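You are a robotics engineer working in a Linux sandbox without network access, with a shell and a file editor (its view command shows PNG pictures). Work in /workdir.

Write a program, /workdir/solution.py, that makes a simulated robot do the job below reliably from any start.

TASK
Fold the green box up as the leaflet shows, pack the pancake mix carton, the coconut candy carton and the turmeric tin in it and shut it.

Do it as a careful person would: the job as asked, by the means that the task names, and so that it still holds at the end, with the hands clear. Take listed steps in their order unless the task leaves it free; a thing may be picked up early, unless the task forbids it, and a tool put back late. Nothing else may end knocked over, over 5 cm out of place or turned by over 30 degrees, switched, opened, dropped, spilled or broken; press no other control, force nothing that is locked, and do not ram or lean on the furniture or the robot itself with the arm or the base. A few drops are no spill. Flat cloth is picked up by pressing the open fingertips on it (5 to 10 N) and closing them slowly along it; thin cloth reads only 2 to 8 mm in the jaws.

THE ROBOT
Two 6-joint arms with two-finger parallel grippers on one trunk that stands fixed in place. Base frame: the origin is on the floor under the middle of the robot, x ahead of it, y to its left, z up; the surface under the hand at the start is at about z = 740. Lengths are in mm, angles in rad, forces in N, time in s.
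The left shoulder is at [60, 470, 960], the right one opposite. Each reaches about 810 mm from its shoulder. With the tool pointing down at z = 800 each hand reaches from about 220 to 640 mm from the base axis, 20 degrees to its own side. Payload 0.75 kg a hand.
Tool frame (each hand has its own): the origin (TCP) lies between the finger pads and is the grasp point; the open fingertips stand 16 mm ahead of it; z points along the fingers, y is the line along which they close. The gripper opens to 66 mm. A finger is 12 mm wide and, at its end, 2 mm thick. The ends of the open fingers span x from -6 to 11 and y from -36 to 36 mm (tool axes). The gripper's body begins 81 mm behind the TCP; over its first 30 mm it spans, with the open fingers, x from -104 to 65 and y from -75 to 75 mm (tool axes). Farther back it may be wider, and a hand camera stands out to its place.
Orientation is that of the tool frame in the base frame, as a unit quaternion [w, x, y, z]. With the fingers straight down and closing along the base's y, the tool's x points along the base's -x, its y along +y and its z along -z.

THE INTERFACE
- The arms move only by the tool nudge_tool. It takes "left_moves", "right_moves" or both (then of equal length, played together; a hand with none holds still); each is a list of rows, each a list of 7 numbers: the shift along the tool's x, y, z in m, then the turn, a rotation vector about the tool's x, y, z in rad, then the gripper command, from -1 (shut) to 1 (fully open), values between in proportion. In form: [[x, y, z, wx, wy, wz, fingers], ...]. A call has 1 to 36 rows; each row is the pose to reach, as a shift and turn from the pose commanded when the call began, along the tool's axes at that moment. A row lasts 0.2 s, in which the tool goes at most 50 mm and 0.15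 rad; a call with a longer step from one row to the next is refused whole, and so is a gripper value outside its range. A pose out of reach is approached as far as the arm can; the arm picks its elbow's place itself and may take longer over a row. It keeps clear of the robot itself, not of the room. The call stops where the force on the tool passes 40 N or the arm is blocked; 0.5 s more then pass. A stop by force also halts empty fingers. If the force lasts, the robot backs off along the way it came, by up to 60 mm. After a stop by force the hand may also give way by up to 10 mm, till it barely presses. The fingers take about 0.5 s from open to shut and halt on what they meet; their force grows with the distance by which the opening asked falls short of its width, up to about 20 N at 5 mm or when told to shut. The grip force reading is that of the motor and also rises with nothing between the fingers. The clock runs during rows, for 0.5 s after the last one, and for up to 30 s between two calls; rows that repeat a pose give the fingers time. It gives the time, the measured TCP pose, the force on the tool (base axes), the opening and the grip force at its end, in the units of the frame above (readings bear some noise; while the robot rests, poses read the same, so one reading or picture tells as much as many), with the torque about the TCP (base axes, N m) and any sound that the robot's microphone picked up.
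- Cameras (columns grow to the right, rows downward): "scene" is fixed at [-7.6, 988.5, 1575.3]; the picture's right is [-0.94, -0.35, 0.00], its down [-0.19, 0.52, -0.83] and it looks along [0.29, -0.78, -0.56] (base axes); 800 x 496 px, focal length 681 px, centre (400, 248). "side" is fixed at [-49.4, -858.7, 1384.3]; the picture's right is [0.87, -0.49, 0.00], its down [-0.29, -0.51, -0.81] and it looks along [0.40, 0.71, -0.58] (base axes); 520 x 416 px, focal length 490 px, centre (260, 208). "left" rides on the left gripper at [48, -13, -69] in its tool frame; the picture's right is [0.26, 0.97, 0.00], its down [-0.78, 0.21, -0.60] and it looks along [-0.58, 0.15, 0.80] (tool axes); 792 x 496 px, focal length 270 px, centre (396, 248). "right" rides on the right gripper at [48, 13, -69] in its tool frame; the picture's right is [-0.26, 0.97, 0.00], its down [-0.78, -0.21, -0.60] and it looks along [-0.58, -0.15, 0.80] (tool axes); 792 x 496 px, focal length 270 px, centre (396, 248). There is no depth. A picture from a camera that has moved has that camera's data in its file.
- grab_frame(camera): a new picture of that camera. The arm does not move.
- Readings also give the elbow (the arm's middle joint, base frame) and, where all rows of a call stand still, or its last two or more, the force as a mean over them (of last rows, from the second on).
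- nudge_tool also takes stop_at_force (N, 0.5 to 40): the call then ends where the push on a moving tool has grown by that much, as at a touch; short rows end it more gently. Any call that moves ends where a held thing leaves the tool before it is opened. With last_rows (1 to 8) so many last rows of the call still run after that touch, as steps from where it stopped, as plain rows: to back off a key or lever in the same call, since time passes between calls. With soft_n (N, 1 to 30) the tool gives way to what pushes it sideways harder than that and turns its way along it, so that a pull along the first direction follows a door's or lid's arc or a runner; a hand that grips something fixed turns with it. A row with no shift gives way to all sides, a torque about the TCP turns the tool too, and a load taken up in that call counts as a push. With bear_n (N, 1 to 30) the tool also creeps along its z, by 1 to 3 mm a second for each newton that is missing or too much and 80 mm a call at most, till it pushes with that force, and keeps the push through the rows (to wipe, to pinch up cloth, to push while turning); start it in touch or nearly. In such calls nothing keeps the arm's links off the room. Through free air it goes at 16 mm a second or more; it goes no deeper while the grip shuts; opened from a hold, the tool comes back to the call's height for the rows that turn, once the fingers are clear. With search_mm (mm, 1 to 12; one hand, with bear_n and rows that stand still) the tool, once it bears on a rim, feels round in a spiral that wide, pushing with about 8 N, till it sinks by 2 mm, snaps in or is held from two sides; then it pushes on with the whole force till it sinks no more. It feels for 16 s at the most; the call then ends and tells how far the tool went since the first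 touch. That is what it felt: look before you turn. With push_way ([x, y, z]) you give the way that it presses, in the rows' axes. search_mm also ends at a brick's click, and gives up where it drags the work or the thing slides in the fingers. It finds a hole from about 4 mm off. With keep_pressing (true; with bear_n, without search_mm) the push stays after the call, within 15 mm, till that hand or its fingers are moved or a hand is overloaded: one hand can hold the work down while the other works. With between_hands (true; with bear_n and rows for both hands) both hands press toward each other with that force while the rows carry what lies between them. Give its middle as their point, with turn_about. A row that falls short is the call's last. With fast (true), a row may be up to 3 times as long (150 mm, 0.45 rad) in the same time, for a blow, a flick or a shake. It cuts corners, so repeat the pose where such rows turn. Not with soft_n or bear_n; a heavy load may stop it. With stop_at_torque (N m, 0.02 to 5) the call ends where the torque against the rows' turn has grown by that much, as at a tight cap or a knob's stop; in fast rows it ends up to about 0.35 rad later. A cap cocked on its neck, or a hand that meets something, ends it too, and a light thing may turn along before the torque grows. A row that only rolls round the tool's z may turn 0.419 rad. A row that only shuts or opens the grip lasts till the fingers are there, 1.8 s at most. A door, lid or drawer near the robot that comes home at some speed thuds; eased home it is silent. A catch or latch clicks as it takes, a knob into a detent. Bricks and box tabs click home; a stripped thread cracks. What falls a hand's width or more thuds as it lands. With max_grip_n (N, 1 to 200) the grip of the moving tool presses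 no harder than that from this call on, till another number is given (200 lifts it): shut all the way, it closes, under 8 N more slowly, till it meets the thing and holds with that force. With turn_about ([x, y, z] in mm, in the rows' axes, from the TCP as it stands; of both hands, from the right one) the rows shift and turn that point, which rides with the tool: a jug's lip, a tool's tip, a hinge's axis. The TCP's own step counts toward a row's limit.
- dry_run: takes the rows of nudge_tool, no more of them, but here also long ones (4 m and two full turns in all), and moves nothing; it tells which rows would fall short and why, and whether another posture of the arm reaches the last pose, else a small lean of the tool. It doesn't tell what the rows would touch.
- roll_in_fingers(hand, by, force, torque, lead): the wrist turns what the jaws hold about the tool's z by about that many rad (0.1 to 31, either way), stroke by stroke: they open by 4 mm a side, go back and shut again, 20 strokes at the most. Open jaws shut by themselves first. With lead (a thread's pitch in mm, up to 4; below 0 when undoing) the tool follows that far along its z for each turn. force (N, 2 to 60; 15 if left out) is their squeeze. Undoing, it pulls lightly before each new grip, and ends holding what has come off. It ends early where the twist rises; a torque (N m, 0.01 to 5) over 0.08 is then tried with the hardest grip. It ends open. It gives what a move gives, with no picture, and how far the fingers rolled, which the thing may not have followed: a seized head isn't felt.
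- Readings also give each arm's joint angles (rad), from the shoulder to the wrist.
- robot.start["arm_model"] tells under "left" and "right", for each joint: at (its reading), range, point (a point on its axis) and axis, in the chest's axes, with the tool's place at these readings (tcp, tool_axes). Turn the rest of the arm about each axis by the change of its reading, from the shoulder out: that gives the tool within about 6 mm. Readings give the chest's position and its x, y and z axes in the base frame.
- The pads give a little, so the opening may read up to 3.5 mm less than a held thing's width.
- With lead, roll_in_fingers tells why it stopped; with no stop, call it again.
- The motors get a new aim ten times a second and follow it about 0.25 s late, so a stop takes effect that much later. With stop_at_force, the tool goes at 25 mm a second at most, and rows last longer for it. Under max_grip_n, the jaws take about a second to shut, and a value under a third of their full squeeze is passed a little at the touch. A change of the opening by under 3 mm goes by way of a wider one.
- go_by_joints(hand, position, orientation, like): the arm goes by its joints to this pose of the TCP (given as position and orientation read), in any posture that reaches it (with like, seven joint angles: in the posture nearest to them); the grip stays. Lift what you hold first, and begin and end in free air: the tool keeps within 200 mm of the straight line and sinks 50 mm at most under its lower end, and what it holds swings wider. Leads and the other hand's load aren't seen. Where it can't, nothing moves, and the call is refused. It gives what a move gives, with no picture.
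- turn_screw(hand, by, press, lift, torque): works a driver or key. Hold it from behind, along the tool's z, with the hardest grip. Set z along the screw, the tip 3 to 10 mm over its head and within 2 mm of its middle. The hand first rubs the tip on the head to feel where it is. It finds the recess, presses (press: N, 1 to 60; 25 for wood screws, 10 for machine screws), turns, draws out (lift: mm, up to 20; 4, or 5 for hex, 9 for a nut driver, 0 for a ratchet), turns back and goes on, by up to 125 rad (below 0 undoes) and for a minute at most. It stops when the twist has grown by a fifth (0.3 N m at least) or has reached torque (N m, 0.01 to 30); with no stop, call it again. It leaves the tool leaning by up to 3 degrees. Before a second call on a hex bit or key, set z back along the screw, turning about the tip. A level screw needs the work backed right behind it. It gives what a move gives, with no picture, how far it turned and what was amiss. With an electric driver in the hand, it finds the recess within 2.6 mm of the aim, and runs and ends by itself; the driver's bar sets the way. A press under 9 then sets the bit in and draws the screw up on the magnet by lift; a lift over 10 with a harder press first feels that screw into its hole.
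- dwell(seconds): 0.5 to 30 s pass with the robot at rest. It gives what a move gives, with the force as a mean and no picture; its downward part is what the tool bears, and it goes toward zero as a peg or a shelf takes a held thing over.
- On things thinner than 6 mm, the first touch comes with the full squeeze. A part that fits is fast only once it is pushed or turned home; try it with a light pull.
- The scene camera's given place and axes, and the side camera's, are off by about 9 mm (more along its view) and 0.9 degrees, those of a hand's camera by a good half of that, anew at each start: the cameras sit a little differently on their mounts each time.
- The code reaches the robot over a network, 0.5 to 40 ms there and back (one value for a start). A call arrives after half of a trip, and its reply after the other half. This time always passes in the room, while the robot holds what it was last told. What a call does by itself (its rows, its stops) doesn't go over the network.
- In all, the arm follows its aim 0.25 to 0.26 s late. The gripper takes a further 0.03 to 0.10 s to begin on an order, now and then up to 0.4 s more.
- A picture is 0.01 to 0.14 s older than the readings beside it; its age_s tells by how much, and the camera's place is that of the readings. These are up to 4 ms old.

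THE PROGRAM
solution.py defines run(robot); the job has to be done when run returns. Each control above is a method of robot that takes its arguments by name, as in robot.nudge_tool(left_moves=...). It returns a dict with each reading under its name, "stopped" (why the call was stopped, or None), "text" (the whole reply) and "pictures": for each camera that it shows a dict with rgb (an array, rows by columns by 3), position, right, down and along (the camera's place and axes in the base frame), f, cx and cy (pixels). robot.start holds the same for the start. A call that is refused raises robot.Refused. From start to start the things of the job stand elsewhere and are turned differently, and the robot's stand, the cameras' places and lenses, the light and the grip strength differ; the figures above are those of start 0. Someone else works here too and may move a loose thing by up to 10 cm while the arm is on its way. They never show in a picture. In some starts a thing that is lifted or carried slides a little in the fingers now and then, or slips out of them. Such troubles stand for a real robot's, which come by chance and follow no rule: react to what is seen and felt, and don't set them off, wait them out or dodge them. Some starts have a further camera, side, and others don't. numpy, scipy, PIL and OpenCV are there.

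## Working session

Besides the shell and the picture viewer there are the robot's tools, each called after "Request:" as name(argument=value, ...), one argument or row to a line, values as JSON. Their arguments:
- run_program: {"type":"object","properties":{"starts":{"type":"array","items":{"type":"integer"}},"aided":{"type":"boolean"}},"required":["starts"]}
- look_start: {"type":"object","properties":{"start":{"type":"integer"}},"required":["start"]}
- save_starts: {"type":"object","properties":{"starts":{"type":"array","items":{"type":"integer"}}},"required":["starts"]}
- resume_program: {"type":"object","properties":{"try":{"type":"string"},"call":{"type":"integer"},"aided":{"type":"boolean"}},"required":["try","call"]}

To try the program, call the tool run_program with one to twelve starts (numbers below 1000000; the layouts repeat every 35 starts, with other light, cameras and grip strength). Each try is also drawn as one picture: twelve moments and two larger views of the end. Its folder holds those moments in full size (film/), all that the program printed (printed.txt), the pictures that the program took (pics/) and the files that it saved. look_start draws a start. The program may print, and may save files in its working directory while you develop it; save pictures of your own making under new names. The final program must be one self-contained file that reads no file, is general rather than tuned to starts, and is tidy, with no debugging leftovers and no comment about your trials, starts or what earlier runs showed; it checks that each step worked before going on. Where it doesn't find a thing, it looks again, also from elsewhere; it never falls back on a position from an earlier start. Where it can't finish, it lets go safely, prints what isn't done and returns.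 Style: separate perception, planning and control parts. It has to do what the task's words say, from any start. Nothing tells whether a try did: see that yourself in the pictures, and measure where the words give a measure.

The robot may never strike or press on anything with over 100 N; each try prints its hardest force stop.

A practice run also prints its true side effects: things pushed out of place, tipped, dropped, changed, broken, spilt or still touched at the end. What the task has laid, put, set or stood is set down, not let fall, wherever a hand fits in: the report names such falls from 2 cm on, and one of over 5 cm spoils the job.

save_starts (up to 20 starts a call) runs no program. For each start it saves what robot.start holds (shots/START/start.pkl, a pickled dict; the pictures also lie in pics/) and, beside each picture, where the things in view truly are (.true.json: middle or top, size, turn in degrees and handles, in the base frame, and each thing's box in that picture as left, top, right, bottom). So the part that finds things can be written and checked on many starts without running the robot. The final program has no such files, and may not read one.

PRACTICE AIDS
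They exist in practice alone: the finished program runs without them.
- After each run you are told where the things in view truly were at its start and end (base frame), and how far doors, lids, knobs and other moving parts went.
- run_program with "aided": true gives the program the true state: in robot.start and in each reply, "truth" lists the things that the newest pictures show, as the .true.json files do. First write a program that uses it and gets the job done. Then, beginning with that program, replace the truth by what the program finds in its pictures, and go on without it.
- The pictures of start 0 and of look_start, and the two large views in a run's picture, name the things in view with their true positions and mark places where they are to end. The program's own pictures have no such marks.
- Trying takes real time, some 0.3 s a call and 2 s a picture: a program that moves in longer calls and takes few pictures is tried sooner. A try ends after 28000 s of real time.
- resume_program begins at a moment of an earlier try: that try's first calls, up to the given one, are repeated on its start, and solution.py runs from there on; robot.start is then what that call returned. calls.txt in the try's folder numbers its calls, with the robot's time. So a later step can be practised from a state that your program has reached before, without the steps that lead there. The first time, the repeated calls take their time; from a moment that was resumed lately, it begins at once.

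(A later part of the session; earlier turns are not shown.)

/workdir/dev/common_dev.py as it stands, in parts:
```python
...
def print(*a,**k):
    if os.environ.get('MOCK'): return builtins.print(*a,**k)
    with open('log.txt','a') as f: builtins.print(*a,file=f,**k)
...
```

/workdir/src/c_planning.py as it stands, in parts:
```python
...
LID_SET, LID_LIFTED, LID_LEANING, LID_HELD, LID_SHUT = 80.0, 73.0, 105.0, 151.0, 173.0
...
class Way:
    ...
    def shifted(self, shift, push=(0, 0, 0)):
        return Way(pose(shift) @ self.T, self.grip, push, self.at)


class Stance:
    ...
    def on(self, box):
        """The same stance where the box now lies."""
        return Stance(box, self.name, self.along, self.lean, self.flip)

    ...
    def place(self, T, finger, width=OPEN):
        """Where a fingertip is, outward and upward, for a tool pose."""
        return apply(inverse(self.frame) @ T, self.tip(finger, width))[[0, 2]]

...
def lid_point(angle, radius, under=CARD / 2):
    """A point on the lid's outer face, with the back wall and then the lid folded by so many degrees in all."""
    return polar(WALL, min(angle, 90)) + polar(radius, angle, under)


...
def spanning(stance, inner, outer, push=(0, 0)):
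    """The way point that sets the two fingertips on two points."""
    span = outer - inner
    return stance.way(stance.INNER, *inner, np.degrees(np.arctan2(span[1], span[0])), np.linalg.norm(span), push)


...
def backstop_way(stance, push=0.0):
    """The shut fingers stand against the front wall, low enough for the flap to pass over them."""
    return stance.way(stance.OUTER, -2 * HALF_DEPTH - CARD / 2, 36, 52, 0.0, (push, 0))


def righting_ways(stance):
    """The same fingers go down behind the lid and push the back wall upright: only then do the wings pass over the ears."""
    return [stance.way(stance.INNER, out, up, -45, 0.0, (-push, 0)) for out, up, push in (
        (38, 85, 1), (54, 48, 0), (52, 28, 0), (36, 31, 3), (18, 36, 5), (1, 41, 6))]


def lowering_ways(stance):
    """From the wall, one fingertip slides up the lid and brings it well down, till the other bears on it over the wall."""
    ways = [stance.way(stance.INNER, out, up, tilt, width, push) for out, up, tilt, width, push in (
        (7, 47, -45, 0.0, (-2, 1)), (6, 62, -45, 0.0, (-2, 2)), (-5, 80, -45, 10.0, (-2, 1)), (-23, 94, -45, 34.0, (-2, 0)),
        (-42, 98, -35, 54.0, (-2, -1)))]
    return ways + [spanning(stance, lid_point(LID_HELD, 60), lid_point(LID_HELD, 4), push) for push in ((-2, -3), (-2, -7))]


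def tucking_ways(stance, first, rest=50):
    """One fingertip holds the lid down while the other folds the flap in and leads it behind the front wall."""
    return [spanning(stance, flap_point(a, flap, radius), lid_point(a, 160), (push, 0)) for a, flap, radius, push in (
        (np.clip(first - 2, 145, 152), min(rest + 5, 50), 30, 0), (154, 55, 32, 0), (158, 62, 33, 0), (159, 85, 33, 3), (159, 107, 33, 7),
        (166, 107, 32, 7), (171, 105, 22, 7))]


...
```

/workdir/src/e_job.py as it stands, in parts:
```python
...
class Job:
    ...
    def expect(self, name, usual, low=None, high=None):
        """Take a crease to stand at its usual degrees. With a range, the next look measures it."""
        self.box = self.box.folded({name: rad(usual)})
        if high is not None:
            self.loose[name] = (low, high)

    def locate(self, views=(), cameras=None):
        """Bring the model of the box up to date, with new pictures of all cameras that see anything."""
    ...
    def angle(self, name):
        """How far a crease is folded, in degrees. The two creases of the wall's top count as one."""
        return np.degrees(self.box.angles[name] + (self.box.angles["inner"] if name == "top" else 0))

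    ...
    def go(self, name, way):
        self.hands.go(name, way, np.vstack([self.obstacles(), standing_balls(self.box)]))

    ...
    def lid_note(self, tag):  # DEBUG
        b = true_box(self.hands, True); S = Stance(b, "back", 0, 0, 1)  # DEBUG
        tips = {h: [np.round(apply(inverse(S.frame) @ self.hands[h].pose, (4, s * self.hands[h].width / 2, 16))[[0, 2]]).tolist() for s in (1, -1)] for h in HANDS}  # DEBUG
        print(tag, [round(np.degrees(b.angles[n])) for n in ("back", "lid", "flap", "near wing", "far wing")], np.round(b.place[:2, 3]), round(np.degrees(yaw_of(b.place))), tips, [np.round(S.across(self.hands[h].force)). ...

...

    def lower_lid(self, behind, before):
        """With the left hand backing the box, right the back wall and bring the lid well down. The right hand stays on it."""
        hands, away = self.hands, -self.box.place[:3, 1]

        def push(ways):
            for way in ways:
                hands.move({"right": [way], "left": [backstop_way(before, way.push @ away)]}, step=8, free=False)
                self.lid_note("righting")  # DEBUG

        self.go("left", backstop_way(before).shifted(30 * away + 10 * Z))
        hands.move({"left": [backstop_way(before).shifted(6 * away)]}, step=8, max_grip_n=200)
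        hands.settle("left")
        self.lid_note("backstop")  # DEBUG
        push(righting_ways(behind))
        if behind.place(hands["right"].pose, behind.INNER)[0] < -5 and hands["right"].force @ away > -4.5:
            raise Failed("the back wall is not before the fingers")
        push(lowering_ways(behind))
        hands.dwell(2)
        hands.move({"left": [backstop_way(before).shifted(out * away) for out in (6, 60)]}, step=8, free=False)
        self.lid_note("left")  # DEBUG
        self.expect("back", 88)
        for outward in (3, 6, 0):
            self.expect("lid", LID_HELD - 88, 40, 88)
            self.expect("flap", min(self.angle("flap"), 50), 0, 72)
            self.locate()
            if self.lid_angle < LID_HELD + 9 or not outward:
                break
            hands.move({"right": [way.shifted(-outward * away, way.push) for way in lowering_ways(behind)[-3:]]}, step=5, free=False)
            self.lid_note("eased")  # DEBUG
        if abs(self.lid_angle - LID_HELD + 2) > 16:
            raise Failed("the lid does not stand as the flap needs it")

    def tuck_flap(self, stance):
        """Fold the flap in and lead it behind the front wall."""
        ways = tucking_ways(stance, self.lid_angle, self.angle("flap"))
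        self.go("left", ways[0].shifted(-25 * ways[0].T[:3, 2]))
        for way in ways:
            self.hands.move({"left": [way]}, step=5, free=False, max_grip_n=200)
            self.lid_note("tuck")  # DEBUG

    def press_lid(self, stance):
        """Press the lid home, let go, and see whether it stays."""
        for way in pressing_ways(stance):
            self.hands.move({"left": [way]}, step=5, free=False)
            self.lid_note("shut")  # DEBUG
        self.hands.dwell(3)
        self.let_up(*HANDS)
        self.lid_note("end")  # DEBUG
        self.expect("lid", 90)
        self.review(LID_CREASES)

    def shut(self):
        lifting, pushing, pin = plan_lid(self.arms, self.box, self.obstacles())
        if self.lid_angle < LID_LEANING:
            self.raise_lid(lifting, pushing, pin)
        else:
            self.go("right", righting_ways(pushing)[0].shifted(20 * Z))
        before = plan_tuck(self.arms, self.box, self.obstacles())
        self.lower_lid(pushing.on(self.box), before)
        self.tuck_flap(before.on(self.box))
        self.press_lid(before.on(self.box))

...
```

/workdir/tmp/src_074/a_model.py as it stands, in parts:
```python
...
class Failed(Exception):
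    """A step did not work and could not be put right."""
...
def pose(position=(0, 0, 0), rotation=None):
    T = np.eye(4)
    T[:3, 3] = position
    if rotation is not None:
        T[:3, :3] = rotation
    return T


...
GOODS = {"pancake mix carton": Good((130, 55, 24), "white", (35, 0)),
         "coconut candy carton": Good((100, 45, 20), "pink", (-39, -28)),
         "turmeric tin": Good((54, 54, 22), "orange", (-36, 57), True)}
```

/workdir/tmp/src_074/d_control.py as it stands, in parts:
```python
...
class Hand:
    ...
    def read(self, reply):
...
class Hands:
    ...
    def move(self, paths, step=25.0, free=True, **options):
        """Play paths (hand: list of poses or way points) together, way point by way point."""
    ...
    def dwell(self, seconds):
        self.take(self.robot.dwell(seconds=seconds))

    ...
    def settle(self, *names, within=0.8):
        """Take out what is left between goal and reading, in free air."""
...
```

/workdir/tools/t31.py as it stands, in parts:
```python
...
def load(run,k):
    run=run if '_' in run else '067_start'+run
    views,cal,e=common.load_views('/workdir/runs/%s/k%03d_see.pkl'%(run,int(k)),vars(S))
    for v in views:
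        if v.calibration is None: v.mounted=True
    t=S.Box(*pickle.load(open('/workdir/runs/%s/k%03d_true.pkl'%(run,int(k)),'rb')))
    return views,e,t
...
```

View /workdir/tmp/v.png

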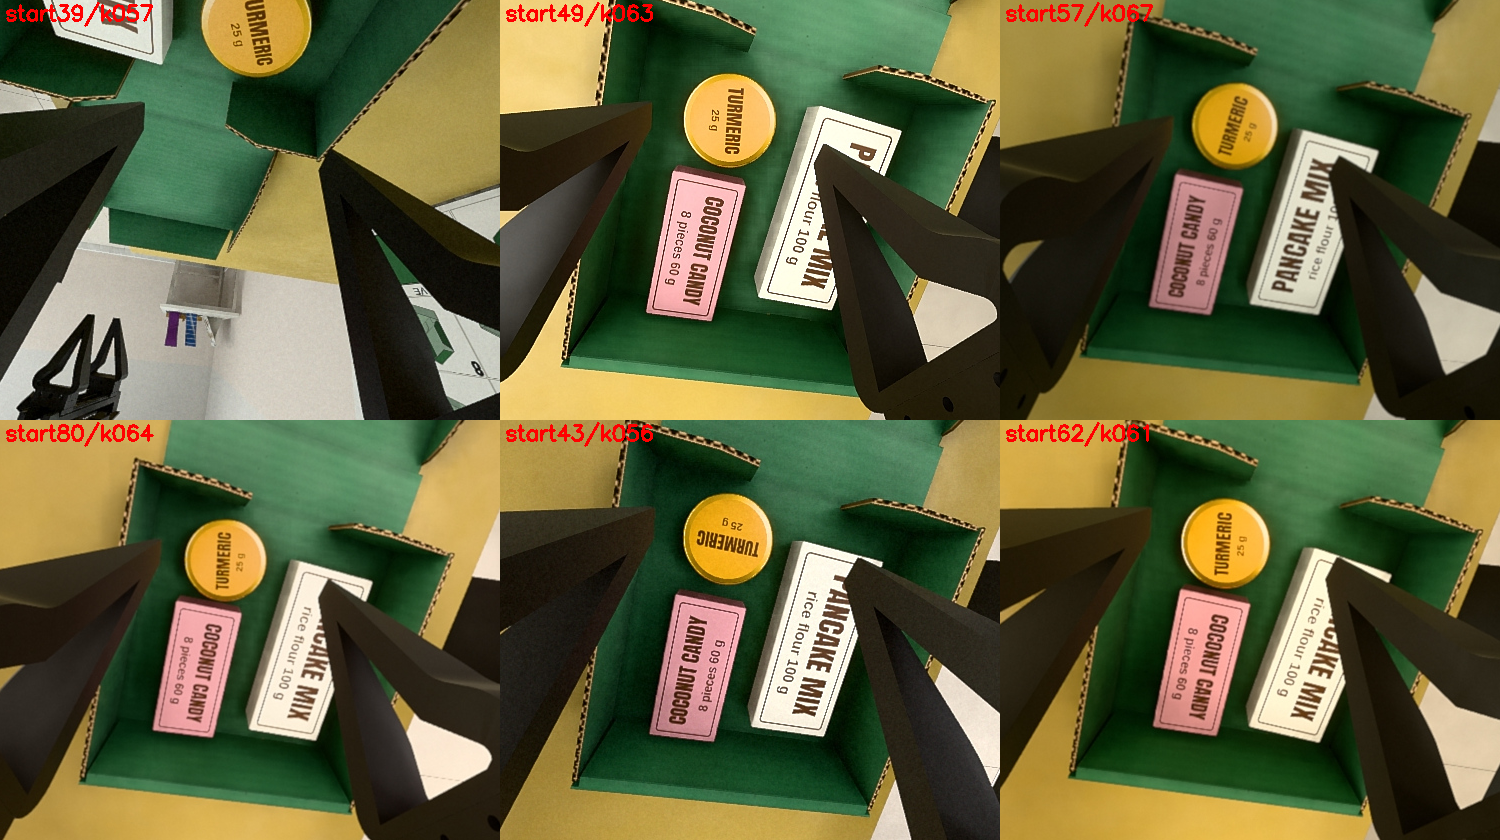

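```bash
cd /workdir; for s in 39 49 80 90 43 52 62; do echo "#### $s"; awk '/plan raising the lid/{p=1} p' runs/074_start$s/log.txt | grep -E "^backstop|^righting|^left|^eased|^tuck|^shut|SEE" | sed -E "s/\{'left': \[\[([-0-9]+)\.0, ([-0-9]+)\.0\], \[[^]]*\]\], 'right': \[\[([-0-9]+)\.0, ([-0-9]+)\.0\], \[([-0-9]+)\.0, ([-0-9]+)\.0\]\]\}/L \1,\2 R \3,\4 \5,\6/; s/\.0//g; s/, [0-9]+, [0-9]+\] \[/] [/" | awk '/^backstop/{p=1} p' | awk '/^righting/{n++; if(n!=6 && n!=9 && n!=11 && n!=13) next} /^shut/{m++; if(m==2||m==3) next} /^tuck/{t++; if(t==2) next} 1' | cut -c1-110; done
```

```text
#### 39
backstop [40, 50, 48] [384.  32.] -179 L -201,36 R 41,150 41,150 [[1, -2], [2, 1]]
righting [89, 22, 49] [387.  33.] -179 L -194,32 R 2,42 2,42 [[-5, 0], [5, 1]]
righting [81, 34, 49] [387.  31.] -179 L -195,31 R -6,88 1,81 [[-1, 1], [2, -2]]
righting [86, 52, 49] [387.  31.] -179 L -195,31 R -43,97 2,66 [[-1, 2], [3, 2]]
righting [90, 63, 49] [387.  32.] -179 L -194,31 R -51,81 -1,54 [[-3, 1], [4, 11]]
left [90, 63, 49] [387.  32.] -179 L -254,22 R -51,81 -2,54 [[2, -2], [2, 12]]
  SEE k63  [-0.3 -1.2] 0.6 lid 63:+2 flap 49:-5
tuck [90, 60, 60] [397.  46.] 179 L -176,133 R -36,76 13,49 [[0, 1], [-0, 3]]
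tuck [88, 74, 64] [397.  46.] 179 L -185,96 R -36,73 14,47 [[4, -0], [-0, 1]]
tuck [86, 77, 80] [397.  35.] 179 L -182,85 R -46,72 3,46 [[1, -0], [0, 1]]
tuck [86, 76, 115] [397.  35.] 179 L -167,85 R -46,72 4,46 [[-4, 1], [2, 5]]
tuck [86, 78, 114] [397.  35.] 179 L -167,67 R -46,71 4,46 [[-2, 2], [1, 1]]
tuck [87, 85, 102] [396.  34.] 180 L -177,52 R -47,71 3,45 [[-2, 1], [2, 1]]
shut [87, 86, 91] [394.  67.] 176 L -196,61 R -13,70 36,44 [[-2, 1], [0, 1]]
shut [87, 89, 90] [396.  64.] 176 L -195,52 R -16,70 33,44 [[-7, 28], [0, 0]]
  SEE k64  [-1.   0.5] -0.4 back 87:+0 lid 88:+0
#### 49
backstop [38, 54, 49] [390.  32.] 178 L -203,35 R 37,149 37,149 [[0, -3], [2, 1]]
righting [86, 26, 49] [391.  33.] 178 L -195,35 R 4,38 4,38 [[-4, 2], [5, 1]]
righting [80, 37, 49] [391.  32.] 178 L -195,36 R -5,82 2,76 [[-2, 1], [1, -2]]
righting [84, 54, 49] [391.  31.] 178 L -196,35 R -41,95 3,64 [[-3, 1], [3, 2]]
righting [90, 63, 49] [391.  32.] 178 L -195,35 R -49,80 -0,54 [[-4, 1], [3, 11]]
left [90, 63, 49] [391.  32.] 178 L -256,34 R -49,80 -1,53 [[2, -3], [2, 13]]
  SEE k67  [-0.5 -0.9] 0.1 lid 63:+2 flap 49:-2
tuck [88, 65, 62] [403.  50.] 174 L -172,131 R -28,71 21,45 [[-1, 2], [0, 2]]
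tuck [86, 76, 66] [402.  49.] 175 L -181,101 R -29,69 20,44 [[2, 1], [1, 1]]
tuck [86, 78, 69] [402.  34.] 175 L -185,89 R -44,68 6,43 [[1, 0], [1, 1]]
tuck [86, 78, 102] [402.  32.] 175 L -176,85 R -45,68 4,43 [[-5, 1], [3, 3]]
tuck [87, 84, 98] [403.  30.] 175 L -179,67 R -47,67 3,42 [[-4, 2], [2, 2]]
tuck [87, 85, 93] [404.  29.] 174 L -181,61 R -47,67 3,42 [[-3, -3], [3, 2]]
shut [87, 86, 92] [404.  29.] 174 L -230,73 R -47,66 2,41 [[-2, 0], [1, 1]]
shut [87, 89, 90] [404.  29.] 174 L -234,57 R -47,66 2,41 [[-9, 32], [2, 1]]
  SEE k68  [-1.5  0.4] 0.8 back 87:+0 lid 88:-1
#### 80
backstop [45, 46, 49] [395.  33.] 180 L -198,37 R 41,150 41,150 [[0, 1], [2, 1]]
righting [90, 24, 49] [397.  29.] 179 L -195,38 R 2,42 2,42 [[-11, 5], [13, 3]]
righting [86, 34, 49] [394.  28.] 177 L -196,38 R -10,86 -3,79 [[-2, 1], [2, -3]]
righting [90, 47, 49] [394.  28.] 177 L -196,38 R -45,100 -1,69 [[-2, 1], [2, 2]]
righting [90, 61, 49] [394.  28.] 177 L -196,38 R -53,84 -4,58 [[-2, 3], [5, 10]]
left [90, 62, 49] [394.  28.] 177 L -253,39 R -53,84 -4,58 [[1, -3], [5, 9]]
  SEE k68  [ 0.5 -0.5] 0.5 lid 62:+3 flap 49:-1
tuck [90, 62, 50] [394.  29.] 177 L -186,136 R -53,84 -4,58 [[1, 2], [3, 11]]
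tuck [90, 67, 61] [394.  29.] 177 L -196,105 R -53,84 -4,57 [[3, 0], [2, 8]]
tuck [90, 68, 86] [394.  29.] 177 L -186,94 R -53,83 -4,57 [[1, -1], [3, 10]]
tuck [90, 68, 109] [394.  29.] 177 L -174,89 R -53,83 -4,57 [[-3, 2], [3, 11]]
tuck [90, 74, 114] [394.  29.] 177 L -173,69 R -52,83 -4,57 [[-1, 2], [2, 9]]
tuck [90, 78, 116] [394.  29.] 177 L -174,67 R -52,83 -4,57 [[-3, 0], [4, 10]]
shut [90, 80, 95] [394.  29.] 177 L -226,75 R -52,83 -4,57 [[-2, 1], [1, 8]]
shut [89, 93, 87] [394.  29.] 177 L -232,40 R -53,82 -4,56 [[-0, 16], [2, 7]]
  SEE k69  [-1.6  1.8] 0.7 back 89:-0 lid 93:-3
#### 90
backstop [44, 46, 60] [395.  32.] 178 L -200,36 R 40,152 40,152 [[2, -2], [2, 1]]
righting [90, 24, 59] [397.  30.] 179 L -196,35 R 3,41 3,41 [[-9, 4], [13, 3]]
righting [86, 34, 59] [394.  29.] 177 L -196,35 R -10,85 -3,78 [[-1, 1], [1, -2]]
righting [90, 48, 59] [394.  29.] 177 L -196,35 R -45,100 -1,69 [[-2, 2], [4, 1]]
righting [91, 60, 59] [395.  29.] 177 L -196,35 R -52,86 -4,59 [[-4, 2], [9, 14]]
left [90, 61, 59] [395.  30.] 177 L -254,39 R -52,86 -4,59 [[1, -3], [7, 12]]
  SEE k64 BAD [-1.1 -0.1] 0.8 lid 61:+9 flap 59:-2
tuck [87, 65, 60] [394.  40.] -179 L -181,127 R -43,82 5,55 [[1, 1], [1, 8]]
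tuck [87, 71, 65] [394.  40.] -179 L -188,104 R -43,82 5,55 [[2, 0], [2, 7]]
tuck [87, 71, 94] [394.  40.] -179 L -178,93 R -43,82 5,55 [[-1, -1], [2, 9]]
tuck [87, 70, 121] [394.  40.] -179 L -162,88 R -43,82 5,55 [[-2, 2], [3, 9]]
tuck [88, 77, 125] [394.  40.] -179 L -164,67 R -43,82 4,55 [[-0, 2], [1, 6]]
tuck [86, 80, 126] [394.  39.] 180 L -165,67 R -44,77 5,51 [[-2, -0], [1, 1]]
shut [87, 83, 92] [394.  39.] 180 L -216,71 R -43,76 6,50 [[-2, 1], [1, 1]]
shut [89, 93, 87] [394.  39.] 180 L -223,40 R -43,76 6,50 [[-1, 17], [1, 0]]
  SEE k65 BAD [-0.6  0.4] 0.7 back 89:+3 lid 93:-7
#### 43
backstop [45, 45, 48] [391.  35.] 179 L -201,37 R 40,153 40,153 [[-0, 2], [2, 1]]
righting [90, 23, 49] [392.  34.] 179 L -195,36 R 2,43 2,43 [[-6, 1], [8, 1]]
righting [84, 33, 49] [390.  33.] 178 L -196,36 R -7,83 -1,76 [[-2, 1], [2, -2]]
righting [90, 45, 49] [390.  33.] 178 L -196,35 R -44,100 -0,69 [[-1, 2], [3, 2]]
righting [90, 61, 49] [390.  33.] 178 L -196,35 R -54,84 -4,57 [[-2, 1], [3, 7]]
left [90, 61, 49] [390.  33.] 178 L -253,40 R -54,84 -5,57 [[1, -2], [4, 8]]
  SEE k60  [-0.  -0.8] -0 lid 61:+3 flap 49:-3
tuck [90, 61, 49] [390.  34.] 178 L -186,137 R -53,84 -4,57 [[1, 2], [2, 10]]
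tuck [90, 66, 59] [390.  34.] 178 L -196,106 R -53,84 -4,57 [[3, -1], [1, 7]]
tuck [90, 67, 83] [390.  34.] 178 L -186,95 R -53,84 -4,57 [[1, -0], [1, 8]]
tuck [90, 68, 106] [390.  34.] 178 L -174,88 R -53,83 -4,57 [[-2, 2], [3, 10]]
tuck [90, 75, 111] [390.  34.] 178 L -174,68 R -53,83 -4,57 [[-2, 1], [2, 8]]
tuck [89, 79, 110] [390.  34.] 178 L -176,66 R -53,83 -4,56 [[-3, -2], [2, 9]]
shut [89, 81, 95] [390.  34.] 178 L -227,73 R -53,83 -4,56 [[-1, 1], [1, 8]]
shut [89, 93, 87] [390.  34.] 178 L -233,39 R -53,82 -4,56 [[-1, 12], [-0, 7]]
  SEE k61  [ 0.3 -0.2] -0.2 back 89:-1 lid 93:-3
#### 52
backstop [43, 49, 49] [387.  31.] -180 L -200,37 R 41,154 41,154 [[-1, -2], [2, 1]]
righting [90, 24, 49] [389.  29.] -180 L -197,36 R 4,42 4,42 [[-9, 4], [12, 2]]
righting [87, 34, 49] [388.  27.] 179 L -198,36 R -11,87 -4,80 [[-2, 1], [1, -2]]
righting [90, 48, 49] [388.  27.] 179 L -198,36 R -46,102 -2,71 [[-2, 2], [2, 2]]
righting [90, 62, 49] [388.  28.] 179 L -197,36 R -54,87 -5,60 [[-4, 3], [5, 12]]
left [90, 64, 49] [388.  28.] 179 L -256,37 R -54,87 -5,60 [[1, -4], [2, 13]]
  SEE k64  [-0.1 -0.7] 0.3 lid 64:+2 flap 49:-1
tuck [90, 64, 49] [388.  28.] 179 L -191,128 R -54,87 -6,60 [[-0, -0], [2, 14]]
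tuck [90, 70, 56] [388.  28.] 179 L -198,101 R -54,86 -6,60 [[2, -0], [-1, 8]]
tuck [90, 70, 84] [388.  28.] 179 L -189,90 R -54,86 -6,60 [[0, -1], [2, 13]]
tuck [90, 70, 113] [388.  28.] 179 L -175,89 R -54,86 -6,60 [[-3, 2], [4, 14]]
tuck [90, 75, 116] [388.  28.] 179 L -175,70 R -54,86 -5,59 [[-0, 2], [1, 8]]
tuck [89, 80, 112] [388.  28.] 179 L -178,63 R -54,85 -5,59 [[-3, -0], [2, 9]]
shut [89, 81, 94] [388.  28.] 179 L -226,74 R -53,85 -5,59 [[-1, 1], [1, 10]]
shut [88, 94, 86] [388.  28.] 179 L -234,40 R -53,84 -5,57 [[-1, 10], [1, 9]]
  SEE k65  [-1.2 -1.4] -0.1 back 88:-1 lid 94:-3
#### 62
backstop [46, 44, 49] [392.  33.] 179 L -201,36 R 39,152 39,152 [[1, -2], [2, 2]]
righting [90, 23, 49] [392.  32.] 179 L -195,36 R 2,42 2,42 [[-8, 3], [10, 2]]
righting [85, 33, 49] [390.  31.] 177 L -195,35 R -7,82 -0,76 [[-3, 1], [1, -2]]
righting [90, 45, 49] [390.  31.] 177 L -195,35 R -43,100 2,68 [[-2, 2], [3, 0]]
righting [90, 61, 49] [390.  32.] 177 L -194,35 R -51,85 -1,58 [[-4, 1], [8, 13]]
left [90, 61, 49] [391.  32.] 177 L -254,38 R -51,85 -2,58 [[1, -3], [5, 11]]
  SEE k65  [ 0.4 -1.6] 0.3 lid 61:+2 flap 49:+0
tuck [90, 61, 49] [391.  33.] 177 L -187,137 R -51,85 -2,58 [[2, 1], [3, 11]]
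tuck [90, 67, 60] [391.  33.] 177 L -198,102 R -51,85 -2,58 [[3, -0], [2, 9]]
tuck [90, 68, 82] [391.  33.] 177 L -188,91 R -51,85 -2,58 [[1, -1], [4, 11]]
tuck [90, 68, 108] [391.  33.] 177 L -175,86 R -51,85 -2,58 [[-2, 2], [4, 12]]
tuck [90, 75, 108] [391.  33.] 177 L -177,66 R -51,85 -2,58 [[-2, 2], [3, 11]]
tuck [90, 77, 109] [391.  33.] 177 L -178,64 R -51,85 -2,58 [[-2, -0], [2, 11]]
shut [90, 79, 96] [391.  34.] 177 L -225,72 R -51,85 -2,58 [[-2, 2], [1, 10]]
shut [90, 92, 88] [391.  34.] 177 L -234,38 R -51,85 -2,58 [[1, 12], [0, 10]]
  SEE k66  [1.2 0.6] 0.1 back 90:-0 lid 92:+1
```

```bash
cd /workdir; python3 - <<'E'
import pickle,glob,cv2,numpy as np,os
d=pickle.load(open('runs/074_start57/k071_see.pkl','rb'))
ims=[cv2.resize(cv2.imdecode(v['rgb'],1),(792,496)) for v in d['views']]
t=os.path.getmtime('runs/074_start57/k071_see.pkl')
import json
fs=sorted(glob.glob('runs/074_start57/pics/*_scene.png'),key=lambda f:int(os.path.basename(f).split('_')[0]))
n=[int(os.path.basename(f).split('_')[0]) for f in fs]
runs=[i for i in range(len(n)-12) if all(n[i+k+1]-n[i+k]==2 for k in range(11))]
i=[r for r in runs if n[r]>700][0]; print(n[i:i+14],[v['hand'] for v in d['views']])
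a=cv2.imread(fs[i+10]); print(a.shape)
ims=ims[:3]+[cv2.resize(a,(792,496))]
cv2.imwrite('tmp/v.png',np.vstack([np.hstack(ims[:2]),np.hstack(ims[2:4])]))
E
grep -E "force .* miss|^held|pushed" runs/074_start57/log.txt | cut -c1-110 | head -22; grep "STATE" runs/074_start57/log.txt | sed -n 9,12p | cut -c1-200
```

```text
[851, 853, 855, 857, 859, 861, 863, 865, 867, 869, 871, 873, 875, 877] ['left', 'right', None, None]
(496, 800, 3)
held tip [-20.1  33.1] r,u 38.6 -2.1 F [17. 23.] ang 124.4 [-1.  2.]
  force 31 miss 15.6
held tip [-36.5  19.9] r,u 41.5 -2.5 F [ 9. 26.] ang 154.8 [-0.  1.]
  force 28 miss 2.3
held tip [-32.8  19.7] r,u 38.1 -3.9 F [17. 21.] ang 154.9 [-3.  2.]
  force 29 miss 2.1
near front ear (6, -1) pushed 153.0 91.0 [-1.   3.7  5.7] 2.6 (np.float64(2.5373952920794838), np.float64(0.00
far front ear (6, -1) pushed 154.0 86.0 [-5.3  7.1  4.1] 2.6 (np.float64(5.407445695326742), np.float64(0.0107
near back ear (6, 1) pushed 154.0 90.0 [-0.1 -6.2 10.4] 2.9 (np.float64(6.692499849017596), np.float64(0.01948
far back ear (6, 1) pushed 156.0 86.0 [-6.1 -6.2  4.8] 2.9 (np.float64(3.7034804222573023), np.float64(0.00992
pushed [-4.   5.2 24.7] front=90 top=72 inner=108 ns=90 
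pushed [-3.1  2.8 29. ] front=90 top=80 inner=101 ns=90 
held tip [-31.6  10.2] r,u 32.7 -5.7 F [5. 9.] ang 172.0 [-2. -0.]
  force 10 miss -2.7
held tip [-25.4  10.7] r,u 26.6 -7.1 F [5. 6.] ang 172.0 [-2.  1.]
  force 8 miss -1.5
pushed [21, 44, 48, 102, 102] [397.  28.] 178 {'left': [[-119.0, 29.0], [-119.0, 29.0]], 'right': [[41.0, 151.
pushed [56, 30, 49, 101, 102] [387.  32.] -179 {'left': [[-113.0, 29.0], [-113.0, 29.0]], 'right': [[41.0, 151
pushed [57, 29, 49, 101, 102] [389.  31.] 180 {'left': [[-115.0, 29.0], [-115.0, 29.0]], 'right': [[40.0, 150.
pushed [56, 29, 49, 101, 102] [387.  30.] 180 {'left': [[-114.0, 29.0], [-114.0, 29.0]], 'right': [[42.0, 149.
pushed [57, 29, 49, 101, 101] [391.  32.] 180 {'left': [[-115.0, 29.0], [-115.0, 29.0]], 'right': [[41.0, 150.
STATE t621 [386.  10.] 179 {'ns': 91, 'nfe': 88, 'nbe': 88, 'fs': 91, 'ffe': 88, 'fbe': 88}
STATE t729 [388.   7.] 178 {'front': 88, 'top': 90, 'inner': 90, 'ns': 91, 'nfe': 88, 'nbe': 88, 'fs': 91, 'ffe': 88, 'fbe': 88}
STATE t746 [387. 157.] -180 {'front': 88, 'top': 90, 'inner': 90, 'ns': 91, 'nfe': 88, 'nbe': 88, 'fs': 91, 'ffe': 88, 'fbe': 88}
STATE t880 [389. 156.] 180 {'front': 88, 'top': 90, 'inner': 90, 'lid': 6, 'flap': 60, 'ns': 91, 'nfe': 88, 'nbe': 88, 'nw': 47, 'fs': 91, 'ffe': 88, 'fbe': 88, 'fw': 46}
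```

View /workdir/tmp/v.png

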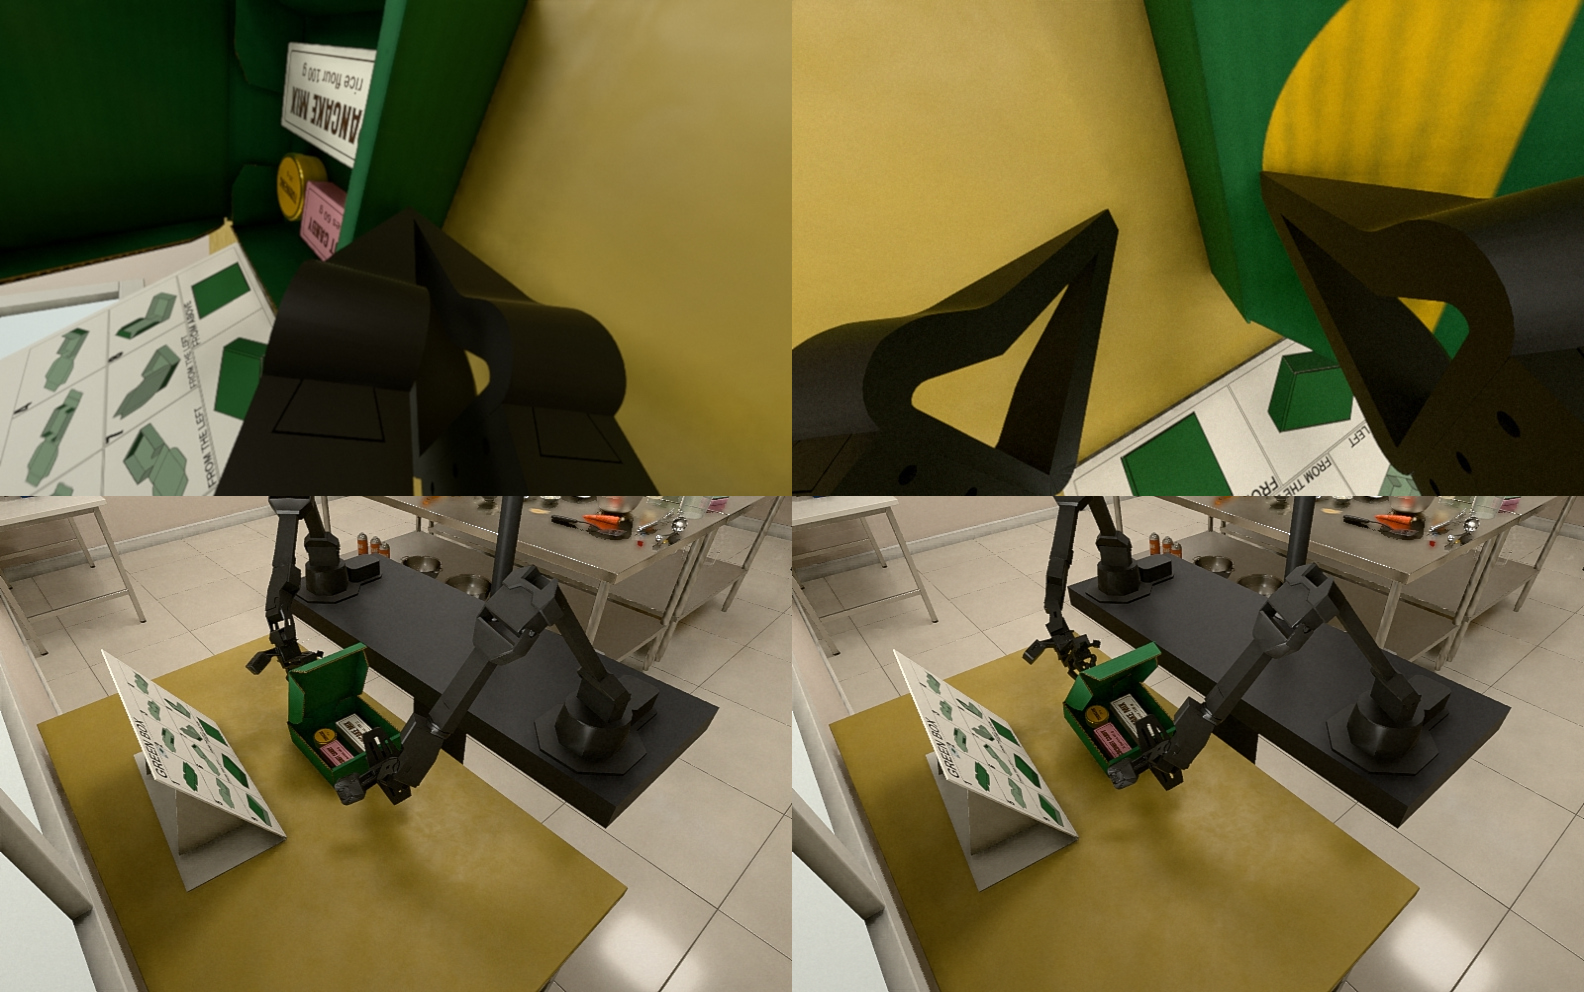

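```bash
cd /workdir; python3 - <<'E'
def sub(f,a,b,n=1):
    s=open(f).read(); assert s.count(a)==n,(f,a,s.count(a)); open(f,'w').write(s.replace(a,b))
J='src/e_job.py'; C='src/c_planning.py'; A='src/a_model.py'
sub(A,'(-39, -28)','(-39, -25)'); sub(A,'(-36, 57)','(-35, 59)')
sub(C,'[spanning(stance, lid_point(LID_HELD, 60), lid_point(LID_HELD, 4), push) for push in ((-2, -3), (-2, -7))]',
      '[spanning(stance, lid_point(LID_HELD, 66), lid_point(LID_HELD, 12), push) for push in ((-2, -3), (-1, -7))]')
s=open(J).read()
a=s.index('    def lower_lid('); b=s.index('    def press_lid(')
s=s[:a]+'''    def lower_lid(self, behind, before):
        """With the left hand backing the box, right the back wall and bring the lid well down. The right hand stays on it."""
        hands, hand, away = self.hands, self.hands["right"], -self.box.place[:3, 1]

        def push(ways, outward=0.0):
            for way in ways:
                hands.move({"right": [way.shifted(-outward * away, way.push)], "left": [backstop_way(before, way.push @ away)]},
                           step=8, free=False)
                self.lid_note("righting")  # DEBUG

        self.go("left", backstop_way(before).shifted(30 * away + 10 * Z))
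        hands.move({"left": [backstop_way(before).shifted(6 * away)]}, step=8, max_grip_n=200)
        hands.settle("left")
        self.lid_note("backstop")  # DEBUG
        righting, lowering = righting_ways(behind), lowering_ways(behind)
        push(righting[:-1])
        for ease in (1, 5, 9):
            push(righting[-1:])
            wall = min(behind.place(hand.pose, behind.MIDDLE)[0] - 2, 10)
            if wall < -6 and hand.force @ away > -4.5:
                raise Failed("the back wall is not before the fingers")
            push(lowering[:2], wall + ease)
            push(lowering[2:4], wall)
            print("  wall", round(wall, 1), "force", round(hand.force @ away, 1))  # DEBUG
            if hand.force @ away > -9.5:
                break
            push(lowering[2::-1], wall + ease)
        else:
            raise Failed("the box tips up instead of the lid coming down")
        push(lowering[4:], wall)
        hands.dwell(2)
        hands.move({"left": [backstop_way(before).shifted(out * away) for out in (6, 60)]}, step=8, free=False)
        self.lid_note("left")  # DEBUG
        self.expect("back", 88)

    def hold_lid(self, behind):
        """See that the right hand holds the lid as the flap needs it, and set it anew where it does not."""
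        for outward in (0, 4, 8, None):
            self.expect("lid", LID_HELD - 88, 40, 88)
            self.expect("flap", min(self.angle("flap"), 50), 0, 72)
            self.locate()
            stance = behind.on(self.box)
            slid = stance.place(self.hands["right"].pose, stance.OUTER, self.hands["right"].width)[0] > 3
            if not slid and self.lid_angle < LID_HELD + 9 or outward is None:
                break
            ways = [way.shifted(outward * self.box.place[:3, 1], way.push) for way in lowering_ways(stance)[-3:]]
            self.hands.move({"right": ways}, step=5, free=False)
            self.lid_note("eased")  # DEBUG
        if abs(self.lid_angle - LID_HELD + 2) > 16:
            raise Failed("the lid does not stand as the flap needs it")

    def tuck_flap(self, behind, before):
        """Fold the flap in and lead it behind the front wall. A right hand that sinks meanwhile means that the box has slid."""
        for _ in range(3):
            self.hold_lid(behind)
            height = self.hands["right"].pose[2, 3]
            ways = tucking_ways(before.on(self.box), self.lid_angle, self.angle("flap"))
            self.go("left", ways[0].shifted(-25 * ways[0].T[:3, 2]))
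            if self.hands["right"].pose[2, 3] > height - 2.5:
                break
        for way in ways:
            self.hands.move({"left": [way]}, step=5, free=False, max_grip_n=200)
            self.lid_note("tuck")  # DEBUG

'''+s[b:]
open(J,'w').write(s)
sub(J,'self.tuck_flap(before.on(self.box))','self.tuck_flap(pushing, before)')
E
grep -B14 "Trouble with folding the near side: a pose" runs/074_start49/log.txt | grep -v misfit | cut -c1-170;  grep -A16 "Trouble with folding the near side: a pose" runs/074_start49/log.txt | grep -v misfit | cut -c1-170; for s in 57 62; do echo "## $s"; grep -B5 -A3 -m1 "^stopped: .*limit" runs/074_start$s/log.txt | grep -v misfit | cut -c1-170; done; grep -B4 "^stopped: .*limit at 45" runs/074_start49/log.txt | cut -c1-170
```

```text
down tip [-34.8  19.4] r,u 39.7 -2.9 F [ 8. 27.] ang 154.9 [-1. -1.]
held tip [-34.8  19.5] r,u 39.8 -3.0 F [ 8. 26.] ang 154.9 [-1. -0.]
done tip [16.1 80.8] r,u 80.0 -19.8 F [-0. -2.] ang 92.6 [-1. -0.]
  force 27 miss 1.8
  SEE k9  [-0.9 -0.1] -0.1 ~ffe -33:+10
STATE t272 [382.  17.] 169 {'fs': 92, 'ffe': -23, 'fbe': -23}
  plan the near side 13.7
== near side left -76 30 1 pin [-120.    1.    1.] [ 0.09  0.64 -0.77]
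  SEE k10  [-0.6 -0.5] -0.2 ~ffe -33:+10
  caught [384.  16.] 169 fs=92 ffe=-33 fbe=-25 tip [49.6 -0.2] w49 [12. 17.] [ 1. -1. 20.]
  levered [387.  14.] 168 ns=9 nfe=35 fs=92 ffe=-33 fbe=-25 tip [47.2 24.7] w40 [12. -0.] [ 4.  1. 19.]
stopped: a pose was out of reach [array([-0.1, -0.1,  0.3]), array([ 1.9, -1.6, 20.6])]
Trouble with folding the near side: a pose was out of reach
Trouble with folding the near side: a pose was out of reach
  SEE k11  [-0.1  0.8] 0.1 ns 0:+3 nfe 14:-2 nbe 0:-0 ~ffe -33:+9
STATE t337 [375.   1.] 170 {'ns': 3, 'nfe': 12, 'fs': 92, 'ffe': -23, 'fbe': -23}
  plan sliding the blank 0.1
  plan sliding the blank 0.1
stopped: stopped in row 4 (right hand): the force on the tool passed its limit at 47 N (the readings are from after the stop); the commanded pose is now the measured one 
Trouble with placing the box: stopped in row 4 (right hand): the force on the tool passed its limit at 47 N (the readings are from after the stop); the commanded pose is 
  SEE k12  [-0.2 -0.2] 0.4 ~ffe -33:+9
STATE t359 [380.   5.] 170 {'ns': 3, 'nfe': 12, 'fs': 92, 'ffe': -23, 'fbe': -23}
  plan the near side 13.4
== near side left -76 30 1 pin [-120.    1.    1.] [ 0.1   0.64 -0.77]
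  SEE k13  [-1.4 -0.8] 0.3 ~ffe -33:+9
stopped: stopped in row 3 (left hand): the force on the tool passed its limit at 45 N (the readings are from after the stop); the commanded pose is now the measured one [
Trouble with folding the near side: stopped in row 3 (left hand): the force on the tool passed its limit at 45 N (the readings are from after the stop); the commanded pos
## 57
  SEE k42  [ 1.7 -0.2] -0.2 
  deep [390. 153.] 180 front=90 top=90 inner=90 back=-2 lid=2 flap=59 ns=90 nfe=90 nbe=88 nw=46 fs=90 ffe=90 fbe=89 fw=80 tip [ 2.2 22.3] w3 [5. 0.] [-3.  6. 20.]
  raised [395. 148.] 177 front=90 top=90 inner=90 back=-2 lid=2 flap=59 ns=90 nfe=90 nbe=88 nw=46 fs=90 ffe=90 fbe=89 fw=86 tip [ 2.5 26. ] w4 [ 14. -12.] [-7.  7. 26.]
  SEE k43  [1.9 0.9] 0.3 fw 86:+2
stopped: stopped in row 1 (left hand): the force on the tool passed its limit at 40 N (the readings are from after the stop); the commanded pose is now the measured one [
Trouble with folding the far wing: stopped in row 1 (left hand): the force on the tool passed its limit at 40 N (the readings are from after the stop); the commanded pose
  SEE k44 BAD [ 1.9 -5.2] 0.1 fw 48:-18
## 62
  plan lifting the lid 1.0
  plan holding the box 1.4
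  SEE k34  [-0.6  1.7] -0.8 
edge w23 tip [228.    0.6] r,u 228.0 0.6 F [8. 9.] ang 0.0 [-1.  2.]
stopped: stopped in row 15 (left hand): the force on the tool passed its limit at 40 N (the readings are from after the stop); the commanded pose is now the measured one 
Trouble with creasing the lid: stopped in row 15 (left hand): the force on the tool passed its limit at 40 N (the readings are from after the stop); the commanded pose is
  SEE k35  [-1.6 -0.2] -0.7 lid 0:+0 flap 0:-1 nw 0:-3 fw 0:+3
  plan the near side 13.4
== near side left -76 30 1 pin [-120.    1.    1.] [ 0.1   0.64 -0.77]
  misfit 0.000
  SEE k13  [-1.4 -0.8] 0.3 ~ffe -33:+9
stopped: stopped in row 3 (left hand): the force on the tool passed its limit at 45 N (the readings are from after the stop); the commanded pose is now the measured one [
```

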